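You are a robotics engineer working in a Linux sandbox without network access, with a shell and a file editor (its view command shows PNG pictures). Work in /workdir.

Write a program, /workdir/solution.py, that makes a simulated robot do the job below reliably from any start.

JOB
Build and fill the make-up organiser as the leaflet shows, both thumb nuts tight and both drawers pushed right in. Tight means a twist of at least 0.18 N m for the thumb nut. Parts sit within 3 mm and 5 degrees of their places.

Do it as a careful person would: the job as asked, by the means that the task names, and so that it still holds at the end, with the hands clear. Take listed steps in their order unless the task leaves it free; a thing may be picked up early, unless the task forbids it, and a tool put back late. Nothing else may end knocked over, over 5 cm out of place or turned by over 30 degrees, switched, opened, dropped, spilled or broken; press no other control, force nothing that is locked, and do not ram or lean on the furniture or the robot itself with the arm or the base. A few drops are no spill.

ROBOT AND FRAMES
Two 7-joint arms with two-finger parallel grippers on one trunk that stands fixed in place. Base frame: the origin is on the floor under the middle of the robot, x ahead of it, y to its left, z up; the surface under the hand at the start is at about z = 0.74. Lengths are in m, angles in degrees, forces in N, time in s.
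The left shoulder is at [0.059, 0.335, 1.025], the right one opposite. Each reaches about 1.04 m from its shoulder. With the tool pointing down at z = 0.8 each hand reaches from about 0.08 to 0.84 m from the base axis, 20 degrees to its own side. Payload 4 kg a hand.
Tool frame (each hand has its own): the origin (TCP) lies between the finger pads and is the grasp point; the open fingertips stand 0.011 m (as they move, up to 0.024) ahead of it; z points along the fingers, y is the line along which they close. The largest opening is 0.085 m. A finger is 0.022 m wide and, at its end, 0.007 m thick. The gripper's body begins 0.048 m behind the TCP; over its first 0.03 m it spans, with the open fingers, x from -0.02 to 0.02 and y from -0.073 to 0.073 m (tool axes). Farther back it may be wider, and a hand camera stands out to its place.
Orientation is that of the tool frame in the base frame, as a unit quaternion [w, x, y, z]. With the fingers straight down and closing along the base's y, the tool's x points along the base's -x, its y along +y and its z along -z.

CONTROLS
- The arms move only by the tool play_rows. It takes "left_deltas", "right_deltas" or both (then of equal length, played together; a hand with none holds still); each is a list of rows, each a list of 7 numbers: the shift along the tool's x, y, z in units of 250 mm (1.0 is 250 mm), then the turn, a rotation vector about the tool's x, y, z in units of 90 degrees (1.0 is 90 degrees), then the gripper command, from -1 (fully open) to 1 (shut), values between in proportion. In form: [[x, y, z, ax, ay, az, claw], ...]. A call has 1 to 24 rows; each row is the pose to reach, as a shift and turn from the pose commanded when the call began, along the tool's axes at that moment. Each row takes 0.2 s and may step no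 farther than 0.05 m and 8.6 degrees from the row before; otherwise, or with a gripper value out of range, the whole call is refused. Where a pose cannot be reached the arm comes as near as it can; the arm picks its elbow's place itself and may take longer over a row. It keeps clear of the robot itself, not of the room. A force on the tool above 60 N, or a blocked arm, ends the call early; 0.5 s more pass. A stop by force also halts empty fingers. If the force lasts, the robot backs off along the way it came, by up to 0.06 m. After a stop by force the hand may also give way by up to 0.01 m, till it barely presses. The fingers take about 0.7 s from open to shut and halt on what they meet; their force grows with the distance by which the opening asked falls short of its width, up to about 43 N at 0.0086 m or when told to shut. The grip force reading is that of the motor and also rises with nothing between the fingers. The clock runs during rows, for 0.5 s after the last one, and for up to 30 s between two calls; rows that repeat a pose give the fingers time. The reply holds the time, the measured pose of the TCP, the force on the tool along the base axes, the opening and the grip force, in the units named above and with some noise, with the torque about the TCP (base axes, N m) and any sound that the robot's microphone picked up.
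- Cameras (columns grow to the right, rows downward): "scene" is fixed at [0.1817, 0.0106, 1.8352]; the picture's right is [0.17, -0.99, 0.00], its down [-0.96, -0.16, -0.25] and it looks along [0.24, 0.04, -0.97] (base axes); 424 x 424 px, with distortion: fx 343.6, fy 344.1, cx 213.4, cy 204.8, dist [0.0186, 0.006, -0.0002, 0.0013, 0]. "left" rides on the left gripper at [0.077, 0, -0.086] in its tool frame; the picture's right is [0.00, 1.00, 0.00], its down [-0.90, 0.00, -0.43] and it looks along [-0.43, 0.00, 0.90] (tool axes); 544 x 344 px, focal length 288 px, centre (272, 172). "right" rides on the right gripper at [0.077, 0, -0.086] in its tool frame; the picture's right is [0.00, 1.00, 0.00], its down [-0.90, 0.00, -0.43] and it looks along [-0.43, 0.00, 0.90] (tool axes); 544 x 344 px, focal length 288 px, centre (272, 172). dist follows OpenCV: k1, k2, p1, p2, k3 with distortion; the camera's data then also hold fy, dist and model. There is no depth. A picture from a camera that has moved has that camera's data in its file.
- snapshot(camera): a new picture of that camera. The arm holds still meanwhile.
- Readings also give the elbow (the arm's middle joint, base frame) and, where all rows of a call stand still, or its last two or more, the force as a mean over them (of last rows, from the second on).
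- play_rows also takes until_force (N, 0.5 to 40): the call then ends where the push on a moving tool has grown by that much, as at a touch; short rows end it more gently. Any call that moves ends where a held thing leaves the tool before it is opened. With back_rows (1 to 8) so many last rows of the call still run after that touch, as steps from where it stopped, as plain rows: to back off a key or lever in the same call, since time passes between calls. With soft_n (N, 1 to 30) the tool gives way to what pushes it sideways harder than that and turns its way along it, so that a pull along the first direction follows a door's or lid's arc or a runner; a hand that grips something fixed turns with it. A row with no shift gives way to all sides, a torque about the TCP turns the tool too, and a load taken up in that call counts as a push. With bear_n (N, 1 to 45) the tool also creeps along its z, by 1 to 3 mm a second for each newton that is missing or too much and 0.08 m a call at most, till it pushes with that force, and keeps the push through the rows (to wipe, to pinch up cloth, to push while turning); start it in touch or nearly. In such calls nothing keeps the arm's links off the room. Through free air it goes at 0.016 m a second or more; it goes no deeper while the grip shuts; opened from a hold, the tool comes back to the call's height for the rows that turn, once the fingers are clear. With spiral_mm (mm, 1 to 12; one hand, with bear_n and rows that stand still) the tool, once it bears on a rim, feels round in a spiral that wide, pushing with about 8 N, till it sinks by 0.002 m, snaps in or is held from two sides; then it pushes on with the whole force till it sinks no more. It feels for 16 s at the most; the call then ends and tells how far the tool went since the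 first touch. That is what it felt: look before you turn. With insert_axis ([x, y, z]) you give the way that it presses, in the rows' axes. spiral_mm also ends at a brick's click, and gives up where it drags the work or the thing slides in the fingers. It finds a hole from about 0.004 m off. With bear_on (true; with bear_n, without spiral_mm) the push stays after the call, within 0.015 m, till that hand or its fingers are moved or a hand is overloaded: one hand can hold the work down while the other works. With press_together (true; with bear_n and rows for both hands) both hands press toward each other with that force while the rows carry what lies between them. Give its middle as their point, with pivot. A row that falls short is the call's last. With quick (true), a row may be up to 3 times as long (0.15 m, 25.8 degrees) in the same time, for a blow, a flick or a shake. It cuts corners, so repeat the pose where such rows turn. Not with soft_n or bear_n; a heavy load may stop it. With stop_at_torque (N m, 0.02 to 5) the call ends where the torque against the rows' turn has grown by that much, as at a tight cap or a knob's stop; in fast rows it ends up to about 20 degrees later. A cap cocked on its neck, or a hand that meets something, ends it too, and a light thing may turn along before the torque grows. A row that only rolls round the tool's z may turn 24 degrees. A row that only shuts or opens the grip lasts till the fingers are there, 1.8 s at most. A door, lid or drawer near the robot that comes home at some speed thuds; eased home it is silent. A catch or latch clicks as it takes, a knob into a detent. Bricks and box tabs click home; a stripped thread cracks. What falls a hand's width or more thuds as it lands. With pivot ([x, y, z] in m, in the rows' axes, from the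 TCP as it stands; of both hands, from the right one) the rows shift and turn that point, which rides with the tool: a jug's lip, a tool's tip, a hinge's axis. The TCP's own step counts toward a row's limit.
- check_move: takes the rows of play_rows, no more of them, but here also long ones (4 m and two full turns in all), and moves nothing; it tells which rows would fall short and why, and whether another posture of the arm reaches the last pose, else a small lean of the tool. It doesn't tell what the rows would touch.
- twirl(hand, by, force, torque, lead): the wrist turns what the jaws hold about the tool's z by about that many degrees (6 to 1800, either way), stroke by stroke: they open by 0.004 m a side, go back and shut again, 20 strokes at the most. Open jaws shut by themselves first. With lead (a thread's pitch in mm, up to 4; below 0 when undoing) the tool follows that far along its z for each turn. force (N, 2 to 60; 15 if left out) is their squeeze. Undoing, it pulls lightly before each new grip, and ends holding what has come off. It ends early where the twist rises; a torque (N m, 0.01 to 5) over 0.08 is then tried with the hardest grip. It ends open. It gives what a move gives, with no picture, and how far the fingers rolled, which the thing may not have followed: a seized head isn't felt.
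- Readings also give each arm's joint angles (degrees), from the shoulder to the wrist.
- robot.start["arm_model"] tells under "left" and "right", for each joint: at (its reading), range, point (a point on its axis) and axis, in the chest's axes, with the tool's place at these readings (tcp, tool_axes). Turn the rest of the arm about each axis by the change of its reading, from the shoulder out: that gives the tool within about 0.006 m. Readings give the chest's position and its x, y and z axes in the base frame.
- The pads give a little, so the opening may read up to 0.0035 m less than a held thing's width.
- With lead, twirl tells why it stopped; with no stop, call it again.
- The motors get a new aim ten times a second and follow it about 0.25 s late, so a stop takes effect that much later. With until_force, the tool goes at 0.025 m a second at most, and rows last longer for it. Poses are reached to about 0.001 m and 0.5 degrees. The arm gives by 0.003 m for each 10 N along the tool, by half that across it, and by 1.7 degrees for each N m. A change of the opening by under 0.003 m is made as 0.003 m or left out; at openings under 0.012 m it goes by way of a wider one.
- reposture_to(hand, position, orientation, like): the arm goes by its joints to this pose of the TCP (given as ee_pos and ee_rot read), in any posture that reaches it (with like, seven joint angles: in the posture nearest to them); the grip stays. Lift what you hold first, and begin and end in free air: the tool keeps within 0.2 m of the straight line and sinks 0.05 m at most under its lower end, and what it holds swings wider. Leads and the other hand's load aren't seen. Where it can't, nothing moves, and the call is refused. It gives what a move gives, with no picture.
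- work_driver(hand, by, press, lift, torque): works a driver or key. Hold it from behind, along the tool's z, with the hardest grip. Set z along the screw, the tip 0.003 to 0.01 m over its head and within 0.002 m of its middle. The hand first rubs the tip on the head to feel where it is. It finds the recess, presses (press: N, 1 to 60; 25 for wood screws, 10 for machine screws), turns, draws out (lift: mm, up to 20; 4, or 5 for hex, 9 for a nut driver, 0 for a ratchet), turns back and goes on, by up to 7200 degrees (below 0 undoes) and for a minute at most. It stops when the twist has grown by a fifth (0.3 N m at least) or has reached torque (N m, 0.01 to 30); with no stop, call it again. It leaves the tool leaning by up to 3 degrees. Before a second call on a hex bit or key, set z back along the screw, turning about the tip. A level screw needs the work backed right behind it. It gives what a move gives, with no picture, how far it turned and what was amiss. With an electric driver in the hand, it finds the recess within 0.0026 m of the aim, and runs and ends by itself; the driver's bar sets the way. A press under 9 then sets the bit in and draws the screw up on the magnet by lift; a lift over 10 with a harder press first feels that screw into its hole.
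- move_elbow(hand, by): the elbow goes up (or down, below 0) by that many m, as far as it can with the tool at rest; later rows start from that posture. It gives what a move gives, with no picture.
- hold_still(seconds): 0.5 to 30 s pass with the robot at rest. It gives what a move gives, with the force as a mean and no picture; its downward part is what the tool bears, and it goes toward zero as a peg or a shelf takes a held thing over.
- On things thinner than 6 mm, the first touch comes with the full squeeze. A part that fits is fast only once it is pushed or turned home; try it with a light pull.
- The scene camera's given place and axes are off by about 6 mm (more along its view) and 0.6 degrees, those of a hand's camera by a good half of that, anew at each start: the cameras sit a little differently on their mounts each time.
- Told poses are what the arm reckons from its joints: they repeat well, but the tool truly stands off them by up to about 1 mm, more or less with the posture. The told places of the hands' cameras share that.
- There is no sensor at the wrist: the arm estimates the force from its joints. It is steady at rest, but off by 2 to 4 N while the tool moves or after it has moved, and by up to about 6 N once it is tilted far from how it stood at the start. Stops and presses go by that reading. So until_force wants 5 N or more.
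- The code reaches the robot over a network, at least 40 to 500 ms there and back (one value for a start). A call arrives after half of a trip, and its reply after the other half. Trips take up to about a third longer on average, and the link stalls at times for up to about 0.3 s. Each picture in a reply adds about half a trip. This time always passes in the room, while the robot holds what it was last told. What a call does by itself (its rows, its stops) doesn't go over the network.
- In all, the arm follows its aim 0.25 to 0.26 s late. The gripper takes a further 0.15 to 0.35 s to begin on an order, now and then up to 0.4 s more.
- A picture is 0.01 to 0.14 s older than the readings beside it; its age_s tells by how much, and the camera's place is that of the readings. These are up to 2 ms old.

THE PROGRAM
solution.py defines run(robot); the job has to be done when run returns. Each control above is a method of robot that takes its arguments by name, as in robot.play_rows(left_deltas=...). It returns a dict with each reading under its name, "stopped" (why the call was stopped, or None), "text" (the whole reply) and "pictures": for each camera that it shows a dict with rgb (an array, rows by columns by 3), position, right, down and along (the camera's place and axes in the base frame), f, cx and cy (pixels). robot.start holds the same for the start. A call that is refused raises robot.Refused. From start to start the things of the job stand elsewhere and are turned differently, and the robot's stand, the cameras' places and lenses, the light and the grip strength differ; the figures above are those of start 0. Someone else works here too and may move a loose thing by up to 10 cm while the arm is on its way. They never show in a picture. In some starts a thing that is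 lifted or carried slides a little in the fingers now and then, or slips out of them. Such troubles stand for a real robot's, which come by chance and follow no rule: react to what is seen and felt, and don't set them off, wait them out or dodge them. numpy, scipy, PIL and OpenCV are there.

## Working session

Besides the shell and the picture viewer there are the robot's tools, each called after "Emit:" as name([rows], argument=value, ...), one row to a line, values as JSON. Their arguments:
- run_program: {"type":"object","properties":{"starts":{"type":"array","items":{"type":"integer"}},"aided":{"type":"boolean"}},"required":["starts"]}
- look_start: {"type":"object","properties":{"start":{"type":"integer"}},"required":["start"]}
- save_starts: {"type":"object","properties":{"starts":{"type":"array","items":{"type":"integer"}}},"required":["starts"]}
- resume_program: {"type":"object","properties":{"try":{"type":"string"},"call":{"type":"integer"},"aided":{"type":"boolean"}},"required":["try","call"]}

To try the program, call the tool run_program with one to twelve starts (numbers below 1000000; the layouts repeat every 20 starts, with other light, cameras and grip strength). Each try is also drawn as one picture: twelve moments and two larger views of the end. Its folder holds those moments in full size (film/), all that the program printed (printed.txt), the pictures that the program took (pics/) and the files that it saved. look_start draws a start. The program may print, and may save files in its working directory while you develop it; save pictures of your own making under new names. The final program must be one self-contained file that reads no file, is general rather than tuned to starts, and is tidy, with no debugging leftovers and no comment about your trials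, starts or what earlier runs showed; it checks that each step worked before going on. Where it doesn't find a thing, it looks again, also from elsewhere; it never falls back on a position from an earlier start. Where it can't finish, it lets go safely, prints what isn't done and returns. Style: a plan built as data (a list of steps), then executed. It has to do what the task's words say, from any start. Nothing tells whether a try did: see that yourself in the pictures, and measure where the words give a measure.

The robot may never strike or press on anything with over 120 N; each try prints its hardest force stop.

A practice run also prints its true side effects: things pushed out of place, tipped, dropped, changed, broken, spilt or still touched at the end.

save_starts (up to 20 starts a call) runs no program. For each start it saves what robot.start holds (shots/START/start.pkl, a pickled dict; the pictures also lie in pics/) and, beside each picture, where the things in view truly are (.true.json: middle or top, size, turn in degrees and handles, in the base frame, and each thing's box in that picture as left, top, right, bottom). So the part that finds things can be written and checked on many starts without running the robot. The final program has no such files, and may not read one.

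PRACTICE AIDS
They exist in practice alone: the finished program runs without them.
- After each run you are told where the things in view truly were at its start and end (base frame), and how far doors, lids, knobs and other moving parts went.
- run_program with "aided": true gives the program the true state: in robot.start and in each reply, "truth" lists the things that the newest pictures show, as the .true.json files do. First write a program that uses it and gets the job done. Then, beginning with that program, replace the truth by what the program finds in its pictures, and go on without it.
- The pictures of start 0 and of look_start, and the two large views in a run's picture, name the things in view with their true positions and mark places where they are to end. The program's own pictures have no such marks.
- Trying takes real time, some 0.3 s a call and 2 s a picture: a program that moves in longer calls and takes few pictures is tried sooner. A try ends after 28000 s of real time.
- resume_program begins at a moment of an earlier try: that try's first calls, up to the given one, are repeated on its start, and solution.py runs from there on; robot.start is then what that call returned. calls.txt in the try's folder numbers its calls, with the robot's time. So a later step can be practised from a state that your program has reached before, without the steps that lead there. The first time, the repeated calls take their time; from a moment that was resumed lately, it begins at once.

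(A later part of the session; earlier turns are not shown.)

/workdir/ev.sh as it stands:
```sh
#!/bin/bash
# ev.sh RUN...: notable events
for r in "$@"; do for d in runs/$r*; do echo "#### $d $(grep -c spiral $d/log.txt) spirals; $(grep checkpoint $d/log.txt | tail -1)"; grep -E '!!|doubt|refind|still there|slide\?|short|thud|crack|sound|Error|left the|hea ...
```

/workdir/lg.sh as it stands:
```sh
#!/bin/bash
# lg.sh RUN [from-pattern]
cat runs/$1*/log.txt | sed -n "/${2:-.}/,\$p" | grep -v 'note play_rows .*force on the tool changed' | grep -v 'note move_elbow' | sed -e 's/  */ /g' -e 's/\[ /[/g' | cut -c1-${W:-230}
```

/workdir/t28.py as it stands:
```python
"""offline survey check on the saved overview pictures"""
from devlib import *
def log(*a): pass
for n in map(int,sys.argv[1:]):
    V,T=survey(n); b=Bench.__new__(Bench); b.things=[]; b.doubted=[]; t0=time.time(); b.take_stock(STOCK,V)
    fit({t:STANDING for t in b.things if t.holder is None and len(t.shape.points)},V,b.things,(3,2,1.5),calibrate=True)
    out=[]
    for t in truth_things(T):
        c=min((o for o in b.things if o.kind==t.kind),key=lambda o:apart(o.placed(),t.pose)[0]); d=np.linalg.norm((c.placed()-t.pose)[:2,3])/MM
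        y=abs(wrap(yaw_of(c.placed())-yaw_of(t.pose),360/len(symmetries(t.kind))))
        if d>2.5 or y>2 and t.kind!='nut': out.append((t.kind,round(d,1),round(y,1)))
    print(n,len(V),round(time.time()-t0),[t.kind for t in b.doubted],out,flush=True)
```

Emit:
run_program(starts=[6,15,12,17,7,2])

```text
start 6: the program ran to its end; ended at 1494 s after 711 calls; force stops 0; side effects: none; picture: runs/020_start6/film.png
truly, at the start (base frame, m): organiser base middle [0.686, 0.127, 0.777], turned -82.0 degrees; stepped wall panel middle [0.652, 0.489, 0.789], turned -99.0 degrees; stepped wall panel middle [0.646, 0.447, 0.789], turned -99.0 degrees; stepped wall panel middle [0.639, 0.406, 0.789], turned -99.0 degrees; stepped wall panel middle [0.633, 0.364, 0.789], turned -99.0 degrees; slotted divider middle [0.644, -0.104, 0.785], turned 173.0 degrees; mirror panel middle [0.639, -0.148, 0.837], turned 173.0 degrees; deck board middle [0.516, 0.115, 0.753], turned -97.0 degrees; small drawer middle [0.51, 0.447, 0.759], turned -15.0 degrees; brush cup middle [0.505, -0.419, 0.789], turned -24.0 degrees; small drawer middle [0.59, 0.605, 0.759], turned -150.0 degrees; brush cup middle [0.771, -0.318, 0.789], turned -121.0 degrees; lipstick middle [0.513, -0.288, 0.781], turned -70.0 degrees; lipstick middle [0.591, -0.213, 0.781], turned -104.0 degrees; lipstick middle [0.613, -0.296, 0.781], turned -68.0 degrees; thumb nut middle [0.661, -0.231, 0.746], turned 114.0 degrees
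truly, at the end (base frame, m): organiser base middle [0.686, 0.127, 0.777], turned -82.0 degrees; stepped wall panel middle [0.669, 0.255, 0.79], turned -82.0 degrees; stepped wall panel middle [0.681, 0.17, 0.79], turned -82.0 degrees; stepped wall panel middle [0.693, 0.085, 0.79], turned -82.0 degrees; stepped wall panel middle [0.705, -0.001, 0.79], turned -82.0 degrees; slotted divider middle [0.694, 0.128, 0.794], turned 98.0 degrees; mirror panel middle [0.738, 0.135, 0.845], turned -82.0 degrees; deck board middle [0.655, 0.122, 0.799], turned -82.0 degrees; small drawer middle [0.668, 0.037, 0.775], turned -82.0 degrees; brush cup middle [0.703, 0.217, 0.805], turned -82.0 degrees; small drawer middle [0.644, 0.208, 0.775], turned -82.0 degrees; brush cup middle [0.728, 0.046, 0.805], turned -83.0 degrees; lipstick middle [0.651, 0.149, 0.789], turned 8.0 degrees; lipstick middle [0.655, 0.122, 0.789], turned -82.0 degrees; lipstick middle [0.659, 0.095, 0.789], turned 98.0 degrees; thumb nut middle [0.676, -0.028, 0.808], turned 102.0 degrees

start 15: the program ran to its end; ended at 1965 s after 839 calls; force stops 0; side effects: none; picture: runs/020_start15/film.png
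truly, at the start (base frame, m): organiser base middle [0.668, -0.037, 0.777], turned 85.0 degrees; stepped wall panel middle [0.7, 0.335, 0.789], turned -65.0 degrees; stepped wall panel middle [0.718, 0.297, 0.789], turned -65.0 degrees; stepped wall panel middle [0.736, 0.258, 0.789], turned -65.0 degrees; stepped wall panel middle [0.754, 0.22, 0.789], turned -65.0 degrees; slotted divider middle [0.602, -0.258, 0.785], turned -180.0 degrees; mirror panel middle [0.602, -0.302, 0.837], turned -180.0 degrees; deck board middle [0.451, -0.035, 0.753], turned -83.0 degrees; small drawer middle [0.531, 0.284, 0.759], turned -103.0 degrees; brush cup middle [0.561, -0.514, 0.789], turned 20.0 degrees; small drawer middle [0.474, 0.433, 0.759], turned -76.0 degrees; brush cup middle [0.837, -0.502, 0.789], turned 110.0 degrees; lipstick middle [0.433, -0.39, 0.781], turned -53.0 degrees; lipstick middle [0.503, -0.369, 0.781], turned -83.0 degrees; lipstick middle [0.465, -0.337, 0.781], turned -66.0 degrees; thumb nut middle [0.591, -0.386, 0.746], turned -24.0 degrees
truly, at the end (base frame, m): organiser base middle [0.668, -0.037, 0.777], turned 85.0 degrees; stepped wall panel middle [0.664, -0.08, 0.79], turned 86.0 degrees; stepped wall panel middle [0.671, 0.006, 0.79], turned 86.0 degrees; stepped wall panel middle [0.677, 0.092, 0.79], turned 86.0 degrees; stepped wall panel middle [0.657, -0.166, 0.79], turned 86.0 degrees; slotted divider middle [0.66, -0.037, 0.794], turned 85.0 degrees; mirror panel middle [0.616, -0.034, 0.845], turned 85.0 degrees; deck board middle [0.699, -0.039, 0.799], turned -95.0 degrees; small drawer middle [0.706, 0.046, 0.775], turned 85.0 degrees; brush cup middle [0.645, 0.051, 0.805], turned 86.0 degrees; small drawer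 middle [0.692, -0.126, 0.775], turned 85.0 degrees; brush cup middle [0.632, -0.12, 0.805], turned -95.0 degrees; lipstick middle [0.697, -0.066, 0.789], turned -5.0 degrees; lipstick middle [0.7, -0.039, 0.789], turned -95.0 degrees; lipstick middle [0.701, -0.013, 0.789], turned -95.0 degrees; thumb nut middle [0.687, -0.191, 0.808], turned -35.0 degrees

start 12: the program ran to its end; ended at 1518 s after 567 calls; force stops 0; side effects: none; picture: runs/020_start12/film.png
truly, at the start (base frame, m): organiser base middle [0.596, 0.194, 0.777], turned -89.0 degrees; stepped wall panel middle [0.633, 0.535, 0.789], turned -84.0 degrees; stepped wall panel middle [0.637, 0.493, 0.789], turned -84.0 degrees; stepped wall panel middle [0.641, 0.451, 0.789], turned -84.0 degrees; stepped wall panel middle [0.645, 0.409, 0.789], turned -84.0 degrees; slotted divider middle [0.578, -0.072, 0.785], turned 175.0 degrees; mirror panel middle [0.574, -0.115, 0.837], turned 175.0 degrees; deck board middle [0.339, 0.132, 0.753], turned -95.0 degrees; small drawer middle [0.413, 0.376, 0.759], turned 123.0 degrees; brush cup middle [0.457, 0.075, 0.789], turned -45.0 degrees; small drawer middle [0.6, 0.634, 0.759], turned -176.0 degrees; brush cup middle [0.552, -0.228, 0.789], turned -130.0 degrees; lipstick middle [0.403, -0.175, 0.781], turned -71.0 degrees; lipstick middle [0.449, -0.168, 0.781], turned -88.0 degrees; lipstick middle [0.437, -0.237, 0.781], turned -87.0 degrees; thumb nut middle [0.35, -0.172, 0.746], turned -14.0 degrees
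truly, at the end (base frame, m): organiser base middle [0.596, 0.194, 0.777], turned -89.0 degrees; stepped wall panel middle [0.594, 0.324, 0.79], turned -89.0 degrees; stepped wall panel middle [0.596, 0.237, 0.79], turned -89.0 degrees; stepped wall panel middle [0.597, 0.152, 0.79], turned -89.0 degrees; stepped wall panel middle [0.599, 0.066, 0.79], turned -89.0 degrees; slotted divider middle [0.603, 0.195, 0.794], turned -89.0 degrees; mirror panel middle [0.648, 0.196, 0.845], turned -89.0 degrees; deck board middle [0.565, 0.194, 0.799], turned 91.0 degrees; small drawer middle [0.562, 0.108, 0.775], turned -90.0 degrees; brush cup middle [0.399, -0.024, 0.789], turned 30.0 degrees; small drawer middle [0.559, 0.28, 0.775], turned -88.0 degrees; brush cup middle [0.552, -0.228, 0.789], turned -130.0 degrees; lipstick middle [0.403, -0.175, 0.781], turned -71.0 degrees; lipstick middle [0.449, -0.168, 0.781], turned -88.0 degrees; lipstick middle [0.437, -0.237, 0.781], turned -87.0 degrees; thumb nut middle [0.562, 0.346, 0.808], turned 10.0 degrees
drawer 2 Trouble("the drawer can't be brought to its place in this grip")

start 17: the program ran to its end; ended at 1626 s after 726 calls; force stops 0; side effects: none; picture: runs/020_start17/film.png
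truly, at the start (base frame, m): organiser base middle [0.461, 0.042, 0.777], turned -93.0 degrees; stepped wall panel middle [0.487, 0.439, 0.789], turned -73.0 degrees; stepped wall panel middle [0.499, 0.399, 0.789], turned -73.0 degrees; stepped wall panel middle [0.511, 0.359, 0.789], turned -73.0 degrees; stepped wall panel middle [0.524, 0.318, 0.789], turned -73.0 degrees; slotted divider middle [0.349, -0.194, 0.785], turned 173.0 degrees; mirror panel middle [0.343, -0.238, 0.837], turned 173.0 degrees; deck board middle [0.25, 0.036, 0.753], turned -92.0 degrees; small drawer middle [0.284, 0.3, 0.759], turned 101.0 degrees; brush cup middle [0.389, -0.549, 0.789], turned -3.0 degrees; small drawer middle [0.332, 0.429, 0.759], turned -102.0 degrees; brush cup middle [0.556, -0.438, 0.789], turned -73.0 degrees; lipstick middle [0.465, -0.427, 0.781], turned -122.0 degrees; lipstick middle [0.267, -0.304, 0.781], turned -58.0 degrees; lipstick middle [0.4, -0.325, 0.781], turned -74.0 degrees; thumb nut middle [0.271, -0.379, 0.746], turned 180.0 degrees
truly, at the end (base frame, m): organiser base middle [0.461, 0.042, 0.777], turned -93.0 degrees; stepped wall panel middle [0.469, 0.171, 0.79], turned -93.0 degrees; stepped wall panel middle [0.465, 0.085, 0.79], turned -93.0 degrees; stepped wall panel middle [0.46, -0.001, 0.79], turned -93.0 degrees; stepped wall panel middle [0.455, -0.087, 0.79], turned -93.0 degrees; slotted divider middle [0.469, 0.042, 0.794], turned 87.0 degrees; mirror panel middle [0.513, 0.039, 0.845], turned -93.0 degrees; deck board middle [0.43, 0.044, 0.799], turned 87.0 degrees; small drawer middle [0.426, -0.042, 0.775], turned -93.0 degrees; brush cup middle [0.496, 0.126, 0.805], turned 87.0 degrees; small drawer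 middle [0.435, 0.129, 0.775], turned -93.0 degrees; brush cup middle [0.486, -0.047, 0.805], turned -93.0 degrees; lipstick middle [0.432, 0.071, 0.789], turned -3.0 degrees; lipstick middle [0.43, 0.044, 0.789], turned -3.0 degrees; lipstick middle [0.428, 0.017, 0.789], turned -3.0 degrees; thumb nut middle [0.421, -0.108, 0.808], turned 162.0 degrees

start 7: the program ran to its end; ended at 1405 s after 672 calls; force stops 0; side effects: none; picture: runs/020_start7/film.png
truly, at the start (base frame, m): organiser base middle [0.488, 0.0, 0.777], turned 93.0 degrees; stepped wall panel middle [0.525, 0.392, 0.789], turned -110.0 degrees; stepped wall panel middle [0.511, 0.353, 0.789], turned -110.0 degrees; stepped wall panel middle [0.497, 0.313, 0.789], turned -110.0 degrees; stepped wall panel middle [0.483, 0.274, 0.789], turned -110.0 degrees; slotted divider middle [0.415, -0.249, 0.785], turned 177.0 degrees; mirror panel middle [0.413, -0.293, 0.837], turned 177.0 degrees; deck board middle [0.32, -0.02, 0.753], turned -78.0 degrees; small drawer middle [0.343, 0.228, 0.759], turned 85.0 degrees; brush cup middle [0.382, -0.548, 0.789], turned 81.0 degrees; small drawer middle [0.321, 0.382, 0.759], turned 147.0 degrees; brush cup middle [0.495, -0.506, 0.789], turned 29.0 degrees; lipstick middle [0.271, -0.409, 0.781], turned -52.0 degrees; lipstick middle [0.477, -0.411, 0.781], turned -108.0 degrees; lipstick middle [0.404, -0.399, 0.781], turned -99.0 degrees; thumb nut middle [0.616, -0.334, 0.746], turned 163.0 degrees
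truly, at the end (base frame, m): organiser base middle [0.488, 0.0, 0.777], turned 93.0 degrees; stepped wall panel middle [0.492, -0.128, 0.79], turned 92.0 degrees; stepped wall panel middle [0.488, -0.042, 0.79], turned 92.0 degrees; stepped wall panel middle [0.485, 0.043, 0.79], turned 92.0 degrees; stepped wall panel middle [0.481, 0.129, 0.79], turned 92.0 degrees; slotted divider middle [0.479, 0.001, 0.794], turned 93.0 degrees; mirror panel middle [0.436, -0.001, 0.845], turned 93.0 degrees; deck board middle [0.518, 0.002, 0.799], turned -88.0 degrees; small drawer middle [0.522, -0.084, 0.775], turned 93.0 degrees; brush cup middle [0.454, 0.086, 0.805], turned 92.0 degrees; small drawer middle [0.522, 0.088, 0.775], turned 93.0 degrees; brush cup middle [0.461, -0.086, 0.805], turned 92.0 degrees; lipstick middle [0.52, -0.025, 0.789], turned 2.0 degrees; lipstick middle [0.519, 0.002, 0.789], turned -88.0 degrees; lipstick middle [0.518, 0.029, 0.789], turned -88.0 degrees; thumb nut middle [0.526, -0.15, 0.808], turned 160.0 degrees

start 2: the program ran to its end; ended at 1087 s after 496 calls; force stops 0; side effects: none; picture: runs/020_start2/film.png
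truly, at the start (base frame, m): organiser base middle [0.532, 0.052, 0.777], turned -90.0 degrees; stepped wall panel middle [0.631, 0.476, 0.789], turned -81.0 degrees; stepped wall panel middle [0.637, 0.435, 0.789], turned -81.0 degrees; stepped wall panel middle [0.644, 0.393, 0.789], turned -81.0 degrees; stepped wall panel middle [0.65, 0.352, 0.789], turned -81.0 degrees; slotted divider middle [0.5, -0.153, 0.785], turned -180.0 degrees; mirror panel middle [0.5, -0.197, 0.837], turned -180.0 degrees; deck board middle [0.335, 0.126, 0.753], turned -89.0 degrees; small drawer middle [0.496, 0.343, 0.759], turned -49.0 degrees; brush cup middle [0.702, -0.27, 0.789], turned -32.0 degrees; small drawer middle [0.357, 0.433, 0.759], turned 150.0 degrees; brush cup middle [0.514, -0.288, 0.789], turned -27.0 degrees; lipstick middle [0.367, -0.343, 0.781], turned -64.0 degrees; lipstick middle [0.41, -0.241, 0.781], turned -86.0 degrees; lipstick middle [0.489, -0.359, 0.781], turned -86.0 degrees; thumb nut middle [0.343, -0.238, 0.746], turned -25.0 degrees
truly, at the end (base frame, m): organiser base middle [0.532, 0.052, 0.777], turned -90.0 degrees; stepped wall panel middle [0.534, 0.181, 0.79], turned -90.0 degrees; stepped wall panel middle [0.533, 0.095, 0.79], turned -90.0 degrees; stepped wall panel middle [0.533, 0.009, 0.79], turned -91.0 degrees; stepped wall panel middle [0.532, -0.077, 0.79], turned -90.0 degrees; slotted divider middle [0.54, 0.052, 0.794], turned 90.0 degrees; mirror panel middle [0.584, 0.051, 0.845], turned -90.0 degrees; deck board middle [0.501, 0.052, 0.799], turned -90.0 degrees; brush cup middle [0.702, -0.27, 0.789], turned -32.0 degrees; small drawer middle [0.358, 0.432, 0.759], turned 150.0 degrees; brush cup middle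 [0.514, -0.288, 0.789], turned -27.0 degrees; lipstick middle [0.367, -0.343, 0.781], turned -64.0 degrees; lipstick middle [0.41, -0.241, 0.781], turned -86.0 degrees; lipstick middle [0.489, -0.359, 0.781], turned -86.0 degrees; thumb nut middle [0.499, -0.1, 0.808], turned -78.0 degrees
drawer 1 Trouble("the drawer can't be brought to its place in this grip")
```

```bash
cd /workdir; cat tmp/t28.txt; N=12 ./ev.sh 020
```

```text
Traceback (most recent call last):
  File "/workdir/t28.py", line 5, in <module>
    V,T=survey(n); b=Bench.__new__(Bench); b.things=[]; b.doubted=[]; t0=time.time(); b.take_stock(STOCK,V)
                                                                                      ~~~~~~~~~~~~^^^^^^^^^
  File "/workdir/src/j_job.py", line 192, in take_stock
    log("found", kind, colour, np.round((rating, share), 2))  #dbg
    ^^^
NameError: name 'log' is not defined
#### runs/020_start12 2 spirals; 562| == checkpoint trouble clock 1475.1 real 850
182| short left [-2.65 0.24 5.18 -0.34 -0.35 0.57] [32.8, 51.6, 17.6, 60.0, -14.6, 70.3, -18.1]
337| slide? 0.73 0.85 [1.46 0.14 -1.54 0.15 -1.01 -0.01]
356| note twirl left the twist at the wrist rose to the torque asked for ['fingers rolled: 12.0', 'strokes: 2', 'stopped: the twist at the wrist rose to the torque asked 
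414| note twirl left the twist at the wrist rose to the torque asked for ['fingers rolled: 11.0', 'strokes: 2', 'stopped: the twist at the wrist rose to the torque asked 
439| slide? 0.61 0.77 [-0.17 -0.08 0.8 -0.29 0.07 0.03]
451| slide? 0.59 0.67 [0.44 0.25 -0.54 0.17 1.26 0.3 ]
483| slide? 0.67 0.75 [0.23 -0.2 -0.62 -0.4 -0.16 -0.09]
501| slide? 0.59 0.77 [-1. 1.73 1.03 -0.09 -5.59 -0.98]
515| slide? 0.4 0.78 [0.65 -0.43 0.45 -0.36 2.55 0.6 ]
548| !! trouble the drawer 2 doesn't sit in its place
559| short right [-5.11 0.44 7.12 -0.29 -0.98 -0.44] [61.7, 51.2, 23.6, 76.4, -9.2, 45.2, -41.5]
562| slide? 0.25 0.41 [3.84 -0.23 -4.63 -0.1 -3.65 0.27]
#### runs/020_start15 1 spirals; 837| == checkpoint end clock 1954.2 real 963
259| slide? 0.73 0.9 [-0.32 0.12 0.8 -0.25 1.25 -0.06]
380| note play_rows right stopped in row 3 (right hand): the held thing left the tool; the commanded pose is now the measured one ['stopped in row 3 (right hand): the hel
380| !! trouble the right arm was stopped: stopped in row 3 (right hand): the held thing left the tool; the commanded pose is now the measured one
380| doubt nut gold
393| refind nut 0.69 0.97 [738.36 -375.57 740. -0. -0. 144.72] moved [0.52 0.75 0. 0. 0. -139.3 ]
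463| note twirl left the twist at the wrist rose to the torque asked for ['fingers rolled: 179.0', 'strokes: 6', 'stopped: the twist at the wrist rose to the torque asked
480| slide? 0.75 0.79 [-0.03 -0.02 0.11 -0.11 0.02 -0.01]
527| slide? 0.75 0.71 [-1.2 -0.35 1.04 0.1 0.72 0.58]
628| note play_rows right stopped in row 12 (right hand): the held thing left the tool; the commanded pose is now the measured one ['heard: thud', 'stopped in row 12 (rig
628| !! trouble the right arm was stopped: stopped in row 12 (right hand): the held thing left the tool; the commanded pose is now the measured one
628| doubt cup purple
642| refind cup 0.43 0.86 [598.07 -453.09 779.01 -73.86 66.21 73.86] moved [175.14 76.11 39.01 109.45 30.91 -109.45]
#### runs/020_start17 1 spirals; 723| == checkpoint end clock 1615.1 real 840
124| slide? 0.75 0.73 [0.54 0. -1.2 0.01 -0.14 -0.01]
183| short left [-2.83 -0.95 4.85 0.21 -0.46 0.57] [54.8, 47.2, 19.5, 69.8, -15.1, 65.2, -31.6]
272| slide? 0.8 0.74 [1.64 0.1 4.16 -0.05 -6.18 0.24]
276| slide? 0.65 0.76 [6.1 0.05 -1.56 -0.07 -10.96 0.24]
280| slide? 0.64 0.81 [-2.29 0.09 3.75 -0.3 -2.13 0.49]
284| slide? 0.59 0.85 [-2.33 -0.15 -1.14 -0.11 0.04 0.3 ]
293| slide? 0.72 0.86 [0.66 0.04 -0.39 -0.41 -0.61 0.33]
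304| !! trouble the deck doesn't go over the far stud
354| slide? 0.75 0.84 [-0.32 -0.15 0.65 -0.86 -0.32 -0.04]
426| slide? 0.63 0.76 [-0.79 0.09 2.09 -0. -1.21 -0.04]
450| slide? 0.77 0.84 [0.76 0.02 -0.5 -0.08 -2.28 -0.01]
494| slide? 0.67 0.69 [0.12 -0.13 0.15 -0.22 0.33 -0. ]
#### runs/020_start2 0 spirals; 488| == checkpoint trouble clock 1073.8 real 574
47| short right [1.31 -0.22 -3.86 -0.47 0.01 -0.02] [-1.4, 1.2, -54.7, 96.3, 19.7, 69.8, 122.2]
352| note twirl left the twist at the wrist rose to the torque asked for ['fingers rolled: 22.0', 'strokes: 2', 'stopped: the twist at the wrist rose to the torque asked 
417| slide? 0.55 0.79 [-0.52 -0.07 1.59 -0.95 1.28 0.05]
464| doubt drawer green
464| !! trouble the drawer 1 doesn't sit in its place
476| refind drawer 0.02 0.22 [309.85 182.93 779.5 -65. 71.92 65. ] moved [-41.85 -198.53 23.6 -123.99 5.58 124.58]
476| still there drawer [0.79 0.11 0.35 0.01 -0. 0.37]
488| !! trouble the drawer can't be brought to its place in this grip
488| !! trouble the drawer can't be brought to its place in this grip
488| !! trouble the drawer can't be brought to its place in this grip
488| !! trouble the drawer can't be brought to its place in this grip
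488| !! trouble the drawer can't be brought to its place in this grip
#### runs/020_start6 2 spirals; 709| == checkpoint end clock 1483.6 real 778
140| slide? 0.79 0.86 [-1.58 0.04 2.17 0.05 -4.2 -0.05]
182| short left [-3.53 -0.44 5.6 0.55 -0.66 -0.53] [30.4, 64.1, 5.8, 32.8, 0.8, 75.2, -36.2]
395| note twirl left the twist at the wrist rose to the torque asked for ['fingers rolled: 21.0', 'strokes: 2', 'stopped: the twist at the wrist rose to the torque asked 
462| slide? 0.67 0.7 [-0. -0.02 0.04 -0.01 0.04 -0.01]
506| slide? 0.52 0.51 [-0.01 0.08 0.08 -0.14 -0. -0.09]
583| slide? 0.79 0.77 [-0.12 -0.17 0.14 -0.07 0.02 -0. ]
#### runs/020_start7 4 spirals; 670| == checkpoint end clock 1395.3 real 788
213| short right [2.97 0.1 2.77 -0.01 0.01 -0.08] [37.3, 23.3, 8.4, 94.4, -14.8, 58.5, -110.7]
407| slide? 0.73 0.73 [4.09 0.09 4.04 -0.08 -9.15 -0.09]
433| slide? 0.8 0.88 [1.05 0.5 -2.47 0.64 -0.76 -0.2 ]
459| slide? 0.2 0.4 [6.29 0.04 7.1 -0.02 -11.55 -0.01]
459| slide? 0.27 0.4 [-0.52 0.08 3.82 -0.06 -0.54 -0.08]
478| slide? 0.53 0.89 [-3.76 0.4 -5.46 -1.64 14.25 -0.05]
512| slide? 0.69 0.77 [0.15 -0.12 -0.36 -0.6 -0.03 -0. ]
514| short right [-3.94 -0.42 0.98 0.5 -0.87 -0.34] [27.3, 26.9, -5.2, 89.2, 2.9, 64.9, 59.6]
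515| short right [4.53 0.56 -1.3 -0.76 0.96 0.14] [27.0, 26.1, -6.0, 90.3, 2.3, 62.6, 59.1]
616| slide? 0.72 0.86 [0.88 -0.06 -1.26 0.04 -0.21 -0.03]
630| short right [-0.97 -2.12 4.67 0.66 -0.47 0.23] [30.6, 44.1, -12.3, 73.0, 11.1, 65.0, 48.2]
666| short right [2.17 -0.36 4.67 -0.17 -0.17 -0.97] [50.4, 45.5, 25.7, 72.2, -20.7, 66.1, -110.8]
```

```bash
cd /workdir && echo "def log(*a): pass" >> devlib.py && (OMP_NUM_THREADS=1 nohup python t28.py $(seq 0 19) > tmp/t28.txt 2>&1 &); cd /workdir; W=170 ./lg.sh 020_start12 "checkpoint drawer 2" | head -42 | grep -v ' base '; echo; W=170 ./lg.sh 020_start2 "checkpoint drawer 1" | head -45 | grep -v ' base '
```

```text
465| == checkpoint drawer 2 clock 1290.3 real 658
471| refit cup 0.81 [0.51 -0.25 0. 0. 0. -0.08]
475| refit cup 0.87 [-1.02 0.04 -0.35 0.03 -0.13 -0. ]
476| grasp left cup err [-1.24 -0.44 0.58 -0.08 0.17 0.17] gap 0.0364 36 [0. 0. 100.96 180. -0. 0. ]
479| measure cup 1 0.81 held [-1.54 -0.53 0.97 0.23 0.49 -0.08] 0.0364
483| slide? 0.67 0.75 [0.23 -0.2 -0.62 -0.4 -0.16 -0.09]
483| measure cup 1 0.67 held [-1.27 -0.73 0.52 -0.67 0.37 0.07] 0.0364
493| refit drawer 0.79 [-0.68 0.49 -0.11 -0.01 0.03 0.07]
497| refit drawer 0.52 [-0.14 0.39 0.05 -0.02 0.03 -0.47]
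498| grasp left drawer err [0.39 0.06 -0.42 -0.22 -0.11 0.33] gap 0.0143 15 [-4.21 -42. 35.72 119.27 119.27 15.7 ]
501| slide? 0.59 0.77 [-1. 1.73 1.03 -0.09 -5.59 -0.98]
501| measure drawer 1 0.64 held [-1.38 0.86 1.36 0.14 -5.48 -0.41] 0.0143
501| == checkpoint held drawer 2 clock 1359.6 real 683
507| measure drawer 2 0.59 held [-0.88 -0.34 -1.43 0.35 -2.53 -0.03] 0.0143
508| advance [0. -69. 25.] [-0.2 -68.37 24.73 -0.05 0.12 0.14] [0.6, 0.7, 1.6]
511| measure drawer 2 0.65 held [-0.99 -0.73 -1.89 0.08 -2.99 -0.01] 0.0143
512| advance [0. -69. 0.6] [0.21 -69.64 0.23 -0.5 -0.17 -0.01] [1.8, -1.1, -0.1]
515| slide? 0.4 0.78 [0.65 -0.43 0.45 -0.36 2.55 0.6 ]
515| measure drawer 2 0.67 held [-0.77 -0.67 -0.94 0.21 -1.35 0.07] 0.0143
516| advance [0. -59. 0.6] [0.48 -59.54 0.61 -0.01 -0.36 -0.14] [-1.5, -1.4, 1.7]
519| measure drawer 2 0.62 held [-1.05 -0.67 -0.74 -0.03 -0.4 -0.13] 0.0143
520| advance [0. -41.5 0.6] [-0.37 -41.42 0.94 -0.15 -0.25 -0.02] [-1.4, -0.7, 1.1]
523| measure drawer 2 0.58 held [-1.43 -0.82 -1.74 0.09 -0.82 -0.26] 0.0143
525| == checkpoint let go drawer 2 clock 1404.4 real 708
528| push left [-0. -54.8 37.02 127.28 127.28 -0. ] [-0.27 -42.68 1.17 -0.6 -0.18 -0.09]
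529| pushed False [0.14 0.9 -0.11 -0.43 0.15 0.17] [-4.0, -0.7, 1.4]
534| inspect drawer 2 0.88 [-0.18 -0.23 -3.79 -0.24 -0.08 0.1 ]
540| inspect drawer 2 0.82 [1.33 -2.27 2.69 2.15 0.69 0.19]
542| push left [-0. -54.8 37.02 127.28 127.28 -0. ] [1.33 -2.27 2.69 2.15 0.69 0.19]
543| pushed False [0.24 0.57 -0.51 -0.31 -0.19 0.07] [-5.7, -1.0, 0.4]
548| inspect drawer 2 0.71 [-0.58 -2.56 -0.12 1.09 -0.35 0.03]
548| !! trouble the drawer 2 doesn't sit in its place
548| == checkpoint trouble clock 1446.9 real 724
553| refit drawer 0.72 [2.27 -0.58 -0.01 -0.01 -0.02 -1.02]

405| == checkpoint drawer 1 clock 960.4 real 518
409| refit drawer 0.9 [-0.32 0.16 0.01 0. -0.01 0.08]
413| refit drawer 0.7 [-0.04 0.01 0.19 -0.04 -0.01 -0.31]
414| grasp left drawer err [-0.03 -0.12 0.21 0.08 0. 0.24] gap 0.0147 15 [0. -42. 36.27 127.28 127.28 0. ]
417| slide? 0.55 0.79 [-0.52 -0.07 1.59 -0.95 1.28 0.05]
417| measure drawer 1 0.64 held [-0.61 -0.5 0.92 -0.05 1.05 0.1 ] 0.0147
417| == checkpoint held drawer 1 clock 975.1 real 525
423| measure drawer 2 0.8 held [-0.82 -0.42 1.71 -0.31 0.88 0.18] 0.0147
424| advance [0. -69. 25.] [0.14 -68.59 24.13 -0.12 0.08 0.11] [-0.1, 1.0, 1.3]
427| measure drawer 2 0.79 held [-0.79 -0.43 1.68 -0.35 0.97 0.13] 0.0147
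428| advance [0. -69. 0.6] [-0.16 -69.62 0.53 0.04 0.03 0.14] [-0.4, 1.4, 1.1]
431| measure drawer 2 0.79 held [-0.78 -0.31 1.83 -0.39 1.11 -0. ] 0.0147
432| advance [0. -59. 0.6] [0.03 -59.19 0.83 0.18 -0.01 -0.18] [-0.4, 2.5, 0.7]
435| measure drawer 2 0.72 held [-0.59 -0.24 1.87 -0.27 1.12 -0.13] 0.0147
436| advance [0. -41.5 0.6] [-0.1 -41.42 0.58 0.2 0.11 -0.11] [-1.6, 1.5, 2.0]
439| measure drawer 2 0.64 held [-0.62 -0.31 1.48 -0.27 0.23 0.03] 0.0147
441| == checkpoint let go drawer 1 clock 1001.7 real 543
443| push left [-0. -54.8 37.02 127.28 127.28 -0. ] [-0.38 -42.23 0.48 -0.69 0.13 -0.31]
444| pushed False [-0.32 0.78 -0.33 -0.11 0.17 0.17] [-5.7, 1.7, 2.2]
449| inspect drawer 1 0.76 [0.85 -0.15 1.86 0.2 -1.41 2.12]
455| inspect drawer 1 0.87 [0.19 0.5 1.92 1.7 -0.57 0.02]
458| push left [-0. -54.8 37.02 127.28 127.28 -0. ] [0.19 0.5 1.92 1.7 -0.57 0.02]
459| pushed True [0.09 0.42 0.27 -0.14 0.05 -0.11] [-2.1, 1.9, 1.1]
464| inspect drawer 1 0.07 [-0.45 -0. -0.52 -0.05 -0.21 0.18]
464| doubt drawer green
464| !! trouble the drawer 1 doesn't sit in its place
464| == checkpoint trouble clock 1038.4 real 558
476| refind drawer 0.02 0.22 [309.85 182.93 779.5 -65. 71.92 65. ] moved [-41.85 -198.53 23.6 -123.99 5.58 124.58]
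476| still there drawer [0.79 0.11 0.35 0.01 -0. 0.37]
480| refit drawer 0.85 [0.32 -0.36 0.02 -0.01 0.01 -0.08]
484| refit drawer 1.0 [-0.75 0.49 -0.02 -0.01 -0. 1.65]
485| grasp left drawer err [-0.58 -0.77 0.12 -0.25 0.01 -1.39] gap 0.0147 15 [0. -48.47 36.68 -119.27 119.27 15.7 ]
488| measure drawer 1 1.0 held [-0.64 0.12 0.05 -0.12 0.18 0.1 ] 0.0147
488| !! trouble the drawer can't be brought to its place in this grip
488| == checkpoint trouble clock 1073.8 real 572
488| !! trouble the drawer can't be brought to its place in this grip
488| == checkpoint trouble clock 1073.8 real 573
```

```bash
cd /workdir && grep -h inspect runs/020*/log.txt runs/019*/log.txt | sed -e 's/[][]/ /g' | awk '{n=NF; sh=$(n-6); k=$3; if (k=="red"||k=="orange"||k=="black") k="lip"; x=$(n-5);y=$(n-4);z=$(n-3); c[k]++; if (sh<0.6) lo[k]++; ax=(x<0?-x:x); ay=(y<0?-y:y); az=(z<0?-z:z); if(k!="thumb"){ if (ax>mx[k]) mx[k]=ax; if (ay>my[k]) my[k]=ay; if (az>mz[k]) mz[k]=az}; s[k]+=sh} END {for (k in c) print k,c[k],"low",lo[k],"mean",s[k]/c[k],"max",mx[k],my[k],mz[k]}'; grep -h pushed runs/020*/log.txt | sed -e 's/  */ /g' | cut -c1-90; grep -c "torque asked" runs/020*/log.txt; N=40 W=150 ./ev.sh 020_start15 | tail -n +13 ; N=40 W=150 ./ev.sh 020_start17 | tail -n +14
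```

```text
divider 8 low  mean 0.92125 max 0.54 1.38 1.28
lip 18 low  mean 0.923333 max 2.84 1.47 3.37
mirror 8 low  mean 0.89625 max 1.4 0.69 1.6
thumb 82 low  mean 0.935244 max   
deck 9 low  mean 0.925556 max 2.38 1.17 1.44
cup 11 low  mean 0.867273 max 2.86 1.51 1.7
drawer 24 low 2 mean 0.813333 max 1.46 2.56 3.98
wall 32 low  mean 0.929375 max 0.7 1.31 2.05
460| pushed False [ 0. 0.88 0.06 -0.16 -0.1 0.05] [-5.2, -0.3, 1.7]
529| pushed False [ 0.14 0.9 -0.11 -0.43 0.15 0.17] [-4.0, -0.7, 1.4]
543| pushed False [ 0.24 0.57 -0.51 -0.31 -0.19 0.07] [-5.7, -1.0, 0.4]
532| pushed True [-0.6 0.22 -0.07 0.11 -0.23 0.33] [3.2, -1.0, -2.1]
604| pushed False [ 0.05 0.57 0.4 -0.22 0.05 0.16] [6.0, -0.8, 2.9]
515| pushed False [ 0.47 1.19 -0.04 -0.32 0.08 0.06] [-3.4, -0.4, -0.3]
569| pushed True [ 0.48 -0.58 -0.86 -0.37 -0.21 -0.2 ] [-0.4, -1.3, 1.8]
444| pushed False [-0.32 0.78 -0.33 -0.11 0.17 0.17] [-5.7, 1.7, 2.2]
459| pushed True [ 0.09 0.42 0.27 -0.14 0.05 -0.11] [-2.1, 1.9, 1.1]
489| pushed False [ 0.18 1.38 -0.46 -0.35 0.18 0.21] [-3.4, -1.7, 0.8]
533| pushed False [ 0.16 1.24 -0.48 -0.34 -0.01 -0.01] [-2.7, -1.2, 0.3]
442| pushed False [-0.22 0.78 0.5 -0.19 0.05 -0.09] [3.9, 0.9, 0.8]
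495| pushed True [ 0.04 -24.55 0.56 -0.01 0.07 -0.07] [-2.1, 1.1, 1.5]
runs/020_start12/log.txt:2
runs/020_start15/log.txt:2
runs/020_start17/log.txt:2
runs/020_start2/log.txt:2
runs/020_start6/log.txt:2
runs/020_start7/log.txt:2
642| refind cup 0.43 0.86 [598.07 -453.09 779.01 -73.86 66.21 73.86] moved [175.14 76.11 39.01 109.45 30.91 -109.45]
654| slide? 0.75 0.76 [1.36 -0.31 -0.41 0.12 2.11 -0.11]
655| note play_rows right stopped in row 7 (right hand): the held thing left the tool; the commanded pose is now the measured one ['heard: thud', 'sto
655| !! trouble the right arm was stopped: stopped in row 7 (right hand): the held thing left the tool; the commanded pose is now the measured one
655| doubt cup purple
668| refind cup 0.43 0.86 [646.7 -368.43 758. 89.29 -13.21 -13.22] moved [50.88 84.08 18. 89.26 -13.48 -13.48]
681| slide? 0.46 0.88 [2.43 -0.14 -2.49 -0.51 1.87 0.27]
692| slide? 0.77 0.86 [0. -0.03 -0.95 0.27 -0.93 0.08]
779| short right [-0.05 2.51 5.27 -0.46 0.13 -0.57] [26.2, 65.3, 21.1, 27.8, -19.4, 89.6, -21.0]
546| slide? 0.68 0.7 [0.65 0.31 -2.44 -0.03 0.63 -0.17]
562| slide? 0.7 0.67 [0.94 0.1 -1.27 -0.09 -0.12 -0.09]
586| slide? 0.64 0.62 [-0.14 -0.11 0.25 -0.12 0.04 0.14]
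618| slide? 0.73 0.76 [-0.1 -0.1 0.28 -0.12 0.01 0.14]
653| slide? 0.76 0.89 [0.57 0.02 -0.92 -0.12 0.31 0.13]
```

```bash
cd /workdir && W=150 ./lg.sh 020_start17 "checkpoint deck" | grep -v ' base ' | head -44
```

```text
253| == checkpoint deck clock 481.2 real 251
258| refit deck 0.99 [0.39 1.26 0.11 -0. 0.01 -0.11]
262| refit deck 1.0 [0.31 0.43 -0.32 -0. -0.02 0.16]
263| grasp left deck err [-0.42 0.16 0.88 -0.24 -0.03 0.09] gap 0.0567 57 [-162.53 0. 16.83 0. 170. 0. ]
266| measure deck 1 1.0 held [-0.99 -0.31 1.37 0.05 0.17 0.05] 0.0567
266| == checkpoint held deck clock 504.1 real 260
272| slide? 0.8 0.74 [1.64 0.1 4.16 -0.05 -6.18 0.24]
272| measure deck 2 0.8 held [-1.08 -0.32 1.71 0.08 0.52 0.01] 0.0567
273| advance [0. -4. 42.] [0.21 -4.3 41.02 0.21 -0.4 -0.03] [0.5, -1.5, -0.4]
276| slide? 0.65 0.76 [6.1 0.05 -1.56 -0.07 -10.96 0.24]
276| measure deck 2 0.76 held [4.54 -0.29 0.41 -0.02 -10.82 0.11] 0.0567
277| advance [0.01 -4.5 27.5 ] [0.39 -4.37 27.46 -0.24 0.67 0.02] [-1.3, 0.0, 1.1]
280| slide? 0.64 0.81 [-2.29 0.09 3.75 -0.3 -2.13 0.49]
280| measure deck 2 0.79 held [2.88 -0.16 6.36 -0.13 -15.64 0.32] 0.0567
281| advance [0.03 -1.5 23.5 ] [-0.53 -1.88 23.82 -0.02 1. 0.78] [1.3, 0.3, 1.0]
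284| slide? 0.59 0.85 [-2.33 -0.15 -1.14 -0.11 0.04 0.3 ]
284| measure deck 2 0.84 held [-0.35 -0.11 7.49 -0.05 -15.73 0.13] 0.0567
285| advance [0.09 -1.5 15. ] stopped [-0.16 -1.43 14.96 -0.03 1.61 0.47] [-0.3, -2.4, 2.7]
289| measure deck 2 0.91 held [0.33 -0.12 7.08 -0.08 -17.49 0.11] 0.0567
289| ends 10.831566001880493 23.601255564828854
293| slide? 0.72 0.86 [0.66 0.04 -0.39 -0.41 -0.61 0.33]
293| measure deck 2 0.78 held [1.69 -0.31 5.78 -0.01 -18.95 0.14] 0.0573
293| ends 12.269690158587409 22.337444383895356
297| measure deck 2 0.71 held [1.84 -0.34 6.14 0.01 -20.8 0.06] 0.0573
297| ends 11.444738412578085 21.287707100577375
301| measure deck 2 0.63 held [2.29 -0.38 5.81 0.05 -21.91 0.08] 0.0573
301| ends 11.618428950215948 17.73328368511781
304| !! trouble the deck doesn't go over the far stud
304| == checkpoint trouble clock 561.4 real 305
309| measure deck 1 0.89 held [3.28 -0.37 3.97 -0.06 -21.01 0.3 ] 0.0573
313| refit deck 0.87 [-2.42 0.59 -0.17 -0.08 -0.25 0.15]
317| refit deck 0.86 [0.12 0.07 -0.54 0.61 -0.25 -0.15]
318| grasp right deck err [0.49 -0.15 -0.06 -0.55 -0.43 0.05] gap 0.0567 57 [162.53 0. 16.83 -0. -170. -0. ]
323| measure deck 1 0.9 held [0.37 0.21 0.12 -0.07 -0.37 0.04] 0.0567
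323| == checkpoint held deck clock 596.0 real 324
329| measure deck 2 0.82 held [-0.03 0.08 -0.52 -0.14 0.19 0.04] 0.0567
330| advance [0. -4. 42.] [-0.56 -3.59 42.01 -0.31 -0.1 -0.14] [0.4, 0.8, -0.5]
333| measure deck 2 0.83 held [0.05 0.17 -0.63 -0.12 0.05 -0.16] 0.0567
334| advance [0.01 -4.5 27.5 ] [0.54 -3.85 26.6 0.12 0.43 0.07] [0.8, 1.2, 0.7]
337| measure deck 2 0.82 held [0.36 -0.15 -1.23 -0.23 -0. -0.07] 0.0567
338| advance [0.03 -1.5 23.5 ] [-0.72 -1.2 23.89 -0.06 0.98 0.48] [-0.4, -0.3, 0.1]
341| measure deck 2 0.82 held [0.43 -0.13 -1.27 -0.07 -0.08 -0.05] 0.0567
342| advance [0.09 -1.5 15. ] [0.27 -1.19 15.07 -0.23 1.88 0.56] [-0.1, 0.6, 0.8]
346| measure deck 2 0.84 held [0.16 0.12 -0.75 -0.14 0.23 -0. ] 0.0567
```

```bash
cd /workdir && W=150 ./lg.sh 020_start7 "checkpoint drawer 2" | grep -v ' base ' | head -32; grep -E '^49[3-9] ' runs/020_start7/calls.log | cut -c1-220; python vw.py 020_start17 271:deck:2:20 288:deck:2:20 300:deck:2:20
```

```text
447| == checkpoint drawer 2 clock 1026.0 real 579
451| refit drawer 0.77 [-0.77 0.86 -0.03 -0. 0. -0.02]
455| refit drawer 0.67 [0.19 0.1 -0.02 0. -0. 0.04]
456| grasp left drawer err [-0.06 0.05 0.07 0.26 -0.26 0.1 ] gap 0.0143 15 [-4.21 -42. 35.72 -119.27 119.27 -15.7 ]
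459| slide? 0.2 0.4 [6.29 0.04 7.1 -0.02 -11.55 -0.01]
459| slide? 0.27 0.4 [-0.52 0.08 3.82 -0.06 -0.54 -0.08]
459| measure drawer 1 0.4 held [5.48 0.22 10.47 -0.05 -12.74 -0.05] 0.0143
459| == checkpoint held drawer 2 clock 1041.3 real 586
466| measure drawer 2 0.59 held [5.25 0.14 10.68 0.05 -12.02 -0.08] 0.0143
467| advance [0. -69. 25.] [-0.18 -69.1 25.87 0.05 0.18 0.24] [-0.5, 2.5, 0.5]
470| measure drawer 2 0.56 held [4.02 -0.14 10.21 0.05 -12.09 0.08] 0.0143
471| advance [0. -69. 0.6] [-0.36 -68.91 1.06 0. 0.03 -0.06] [-0.6, 0.9, 0.7]
474| measure drawer 2 0.63 held [3.79 -0.04 9.19 0.03 -11.95 -0. ] 0.0143
475| advance [0. -59. 0.6] stopped [0.94 -74.6 0.97 -0.12 -0.01 0.19] [0.4, 1.4, 0.2]
478| slide? 0.53 0.89 [-3.76 0.4 -5.46 -1.64 14.25 -0.05]
478| measure drawer 2 0.64 held [0.66 0.18 3.19 0.01 -1.46 -0.08] 0.0143
479| advance [0. -69. 0.6] [-0.8 -68.86 0.35 0.02 -0.07 -0.42] [-2.3, 0.1, -0.3]
482| measure drawer 2 0.6 held [0.19 -0.06 2.32 -0.03 -1.69 0.01] 0.0143
483| advance [0. -59. -0.1] [-1.83 -58.5 0.52 0.22 -0.01 -0.03] [0.9, 1.7, -1.3]
486| measure drawer 2 0.57 held [0.1 0.02 2.27 -0.11 -1.11 -0.04] 0.0143
487| advance [0. -41.5 0.6] [-0.62 -42.24 0.72 -0. -0.21 -0.24] [2.2, 3.7, -0.9]
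490| measure drawer 2 0.74 held [1.53 -0.27 1.13 0.01 -2. 0.08] 0.0143
492| == checkpoint let go drawer 2 clock 1091.1 real 623
494| push left [-0. -54.8 37.02 -127.28 127.28 0. ] [-0.74 -42.42 2.83 0.85 -0.32 -0.1 ]
495| pushed True [0.04 -24.55 0.56 -0.01 0.07 -0.07] [-2.1, 1.1, 1.5]
500| inspect drawer 2 0.77 [-0.75 -2.26 -0.11 -0.36 0.24 0.35]
500| == checkpoint cup 1 clock 1100.0 real 628
504| refit cup 0.94 [0.24 -0.55 -0.16 -0. 0.07 0.63]
508| refit cup 0.79 [0.11 0.32 -0.22 -0.02 0.06 0.49]
509| grasp right cup err [-0.06 -0.09 -0.39 -0.03 -0.13 -0.68] gap 0.0363 36 [0. 0. 106.96 0. 180. 0. ]
512| slide? 0.69 0.77 [0.15 -0.12 -0.36 -0.6 -0.03 -0. ]
512| measure cup 1 0.69 held [-0.01 -0.17 -0.98 -0.2 -0.18 0.06] 0.0363
493 1092.4 play_rows left {'left_deltas': 1} p[589.9, 71.6, 842.5] F[-2.0, 1.6, 0.5] M[-0.23, -0.12, -0.08] g0.0/32.1 q[42, 55, 21, 61, -4, 73, -29]  
494 1094.3 play_rows left {'left_deltas': 6} p[608.8, 91.8, 793.0] F[-3.2, 1.4, 2.1] M[-0.2, -0.29, 0.01] g0.0/32.3 q[30, 53, 13, 71, -13, 57, -17]  
495 1096.8 play_rows left {'left_deltas': 17, 'until_force': 5} p[586.7, 90.8, 793.0] F[-2.1, 1.1, 1.5] M[-0.05, -0.14, 0.02] g0.0/31.8 q[31, 51, 13, 76, -13, 54, -18] stopped in row 10 (left hand): the force on the tool
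496 1097.6 play_rows left {'left_deltas': 1} p[570.8, 89.9, 792.3] F[2.1, 1.0, 0.6] M[-0.15, 0.53, -0.02] g0.0/31.2 q[32, 50, 13, 80, -13, 52, -18]  
497 1098.9 play_rows left {'left_deltas': 4} p[570.6, 89.9, 842.2] F[-0.7, 1.1, 0.2] M[-0.21, 0.1, -0.04] g0.0/32.5 q[32, 45, 14, 78, -12, 58, -19]  
498 1100.0 hold_still None {'seconds': 0.5}  
```

View /workdir/tmp/m.png

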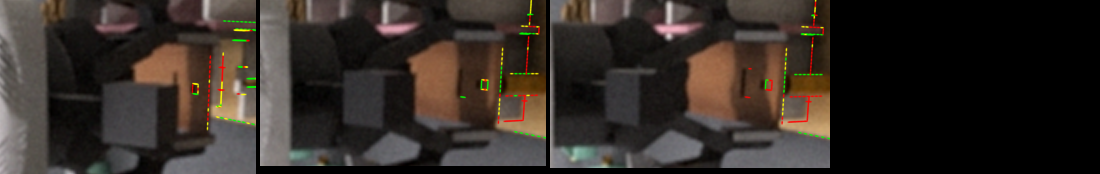

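```bash
cd /workdir && python vw.py 020_start7 459b:drawer:2:25 459:drawer:2:25 465:drawer:3:25 477:drawer:3:25 478:drawer:2:25
```

```text
(no output)
```

View /workdir/tmp/m.png

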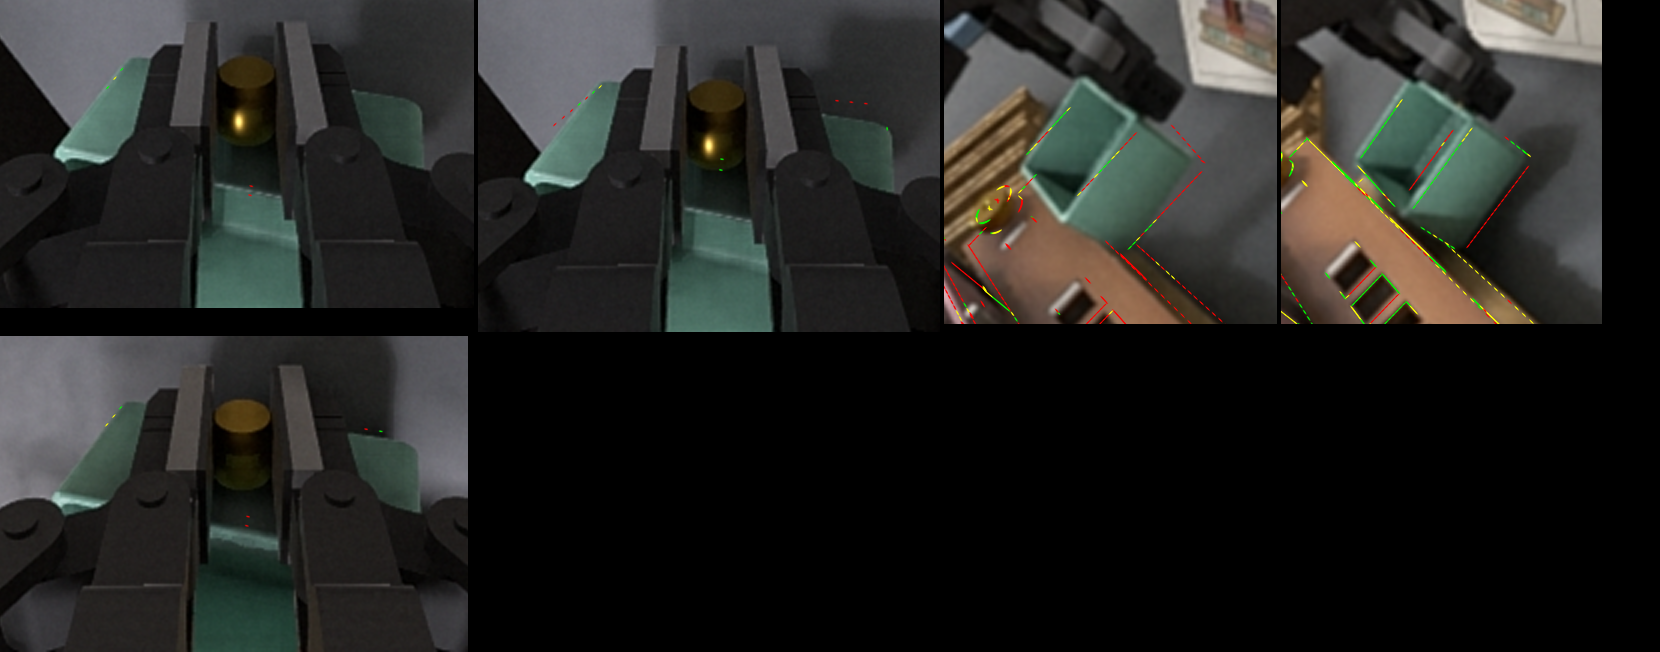

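```bash
cd /workdir && python vw.py 020_start17 271 272 288 289; cat tmp/t28.txt
```

```text
0 8 20 [] [('lipstick', np.float64(1.1), np.float64(3.2))]
1 8 18 [] [('wall', np.float64(2.8), np.float64(0.4)), ('wall', np.float64(2.8), np.float64(0.4)), ('wall', np.float64(2.8), np.float64(0.4)), ('wall', np.float64(2.9), np.float64(0.4))]
2 8 18 [] [('wall', np.float64(2.8), np.float64(0.0)), ('wall', np.float64(2.8), np.float64(0.0)), ('lipstick', np.float64(1.4), np.float64(2.7))]
3 8 18 [] [('wall', np.float64(2.6), np.float64(0.1)), ('wall', np.float64(2.6), np.float64(0.1)), ('wall', np.float64(2.7), np.float64(0.1)), ('lipstick', np.float64(0.8), np.float64(2.1)), ('lipstick', np.float64(1.2), np.float64(2.5))]
4 8 15 [] [('base', np.float64(3.2), np.float64(0.0)), ('wall', np.float64(3.5), np.float64(0.1)), ('wall', np.float64(3.6), np.float64(0.1)), ('wall', np.float64(3.8), np.float64(0.1)), ('wall', np.float64(3.7), np.float64(0.1)), ('divider', np.float64(2.9), np.float64(0.1)), ('mirror', np.float64(3.1), np.float64(0.1)), ('deck', np.float64(3.6), np.float64(0.2)), ('drawer', np.float64(3.5), np.float64(0.4)), ('cup', np.float64(3.0), np.float64(0.4)), ('drawer', np.float64(4.1), np.float64(0.0)), ('cup', np.float64(3.8), np.float64(0.3)), ('lipstick', np.float64(3.4), np.float64(0.6)), ('lipstick', np.float64(3.4), np.float64(1.5)), ('lipstick', np.float64(4.2), np.float64(0.4)), ('nut', np.float64(3.2), np.float64(3.7))]
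```

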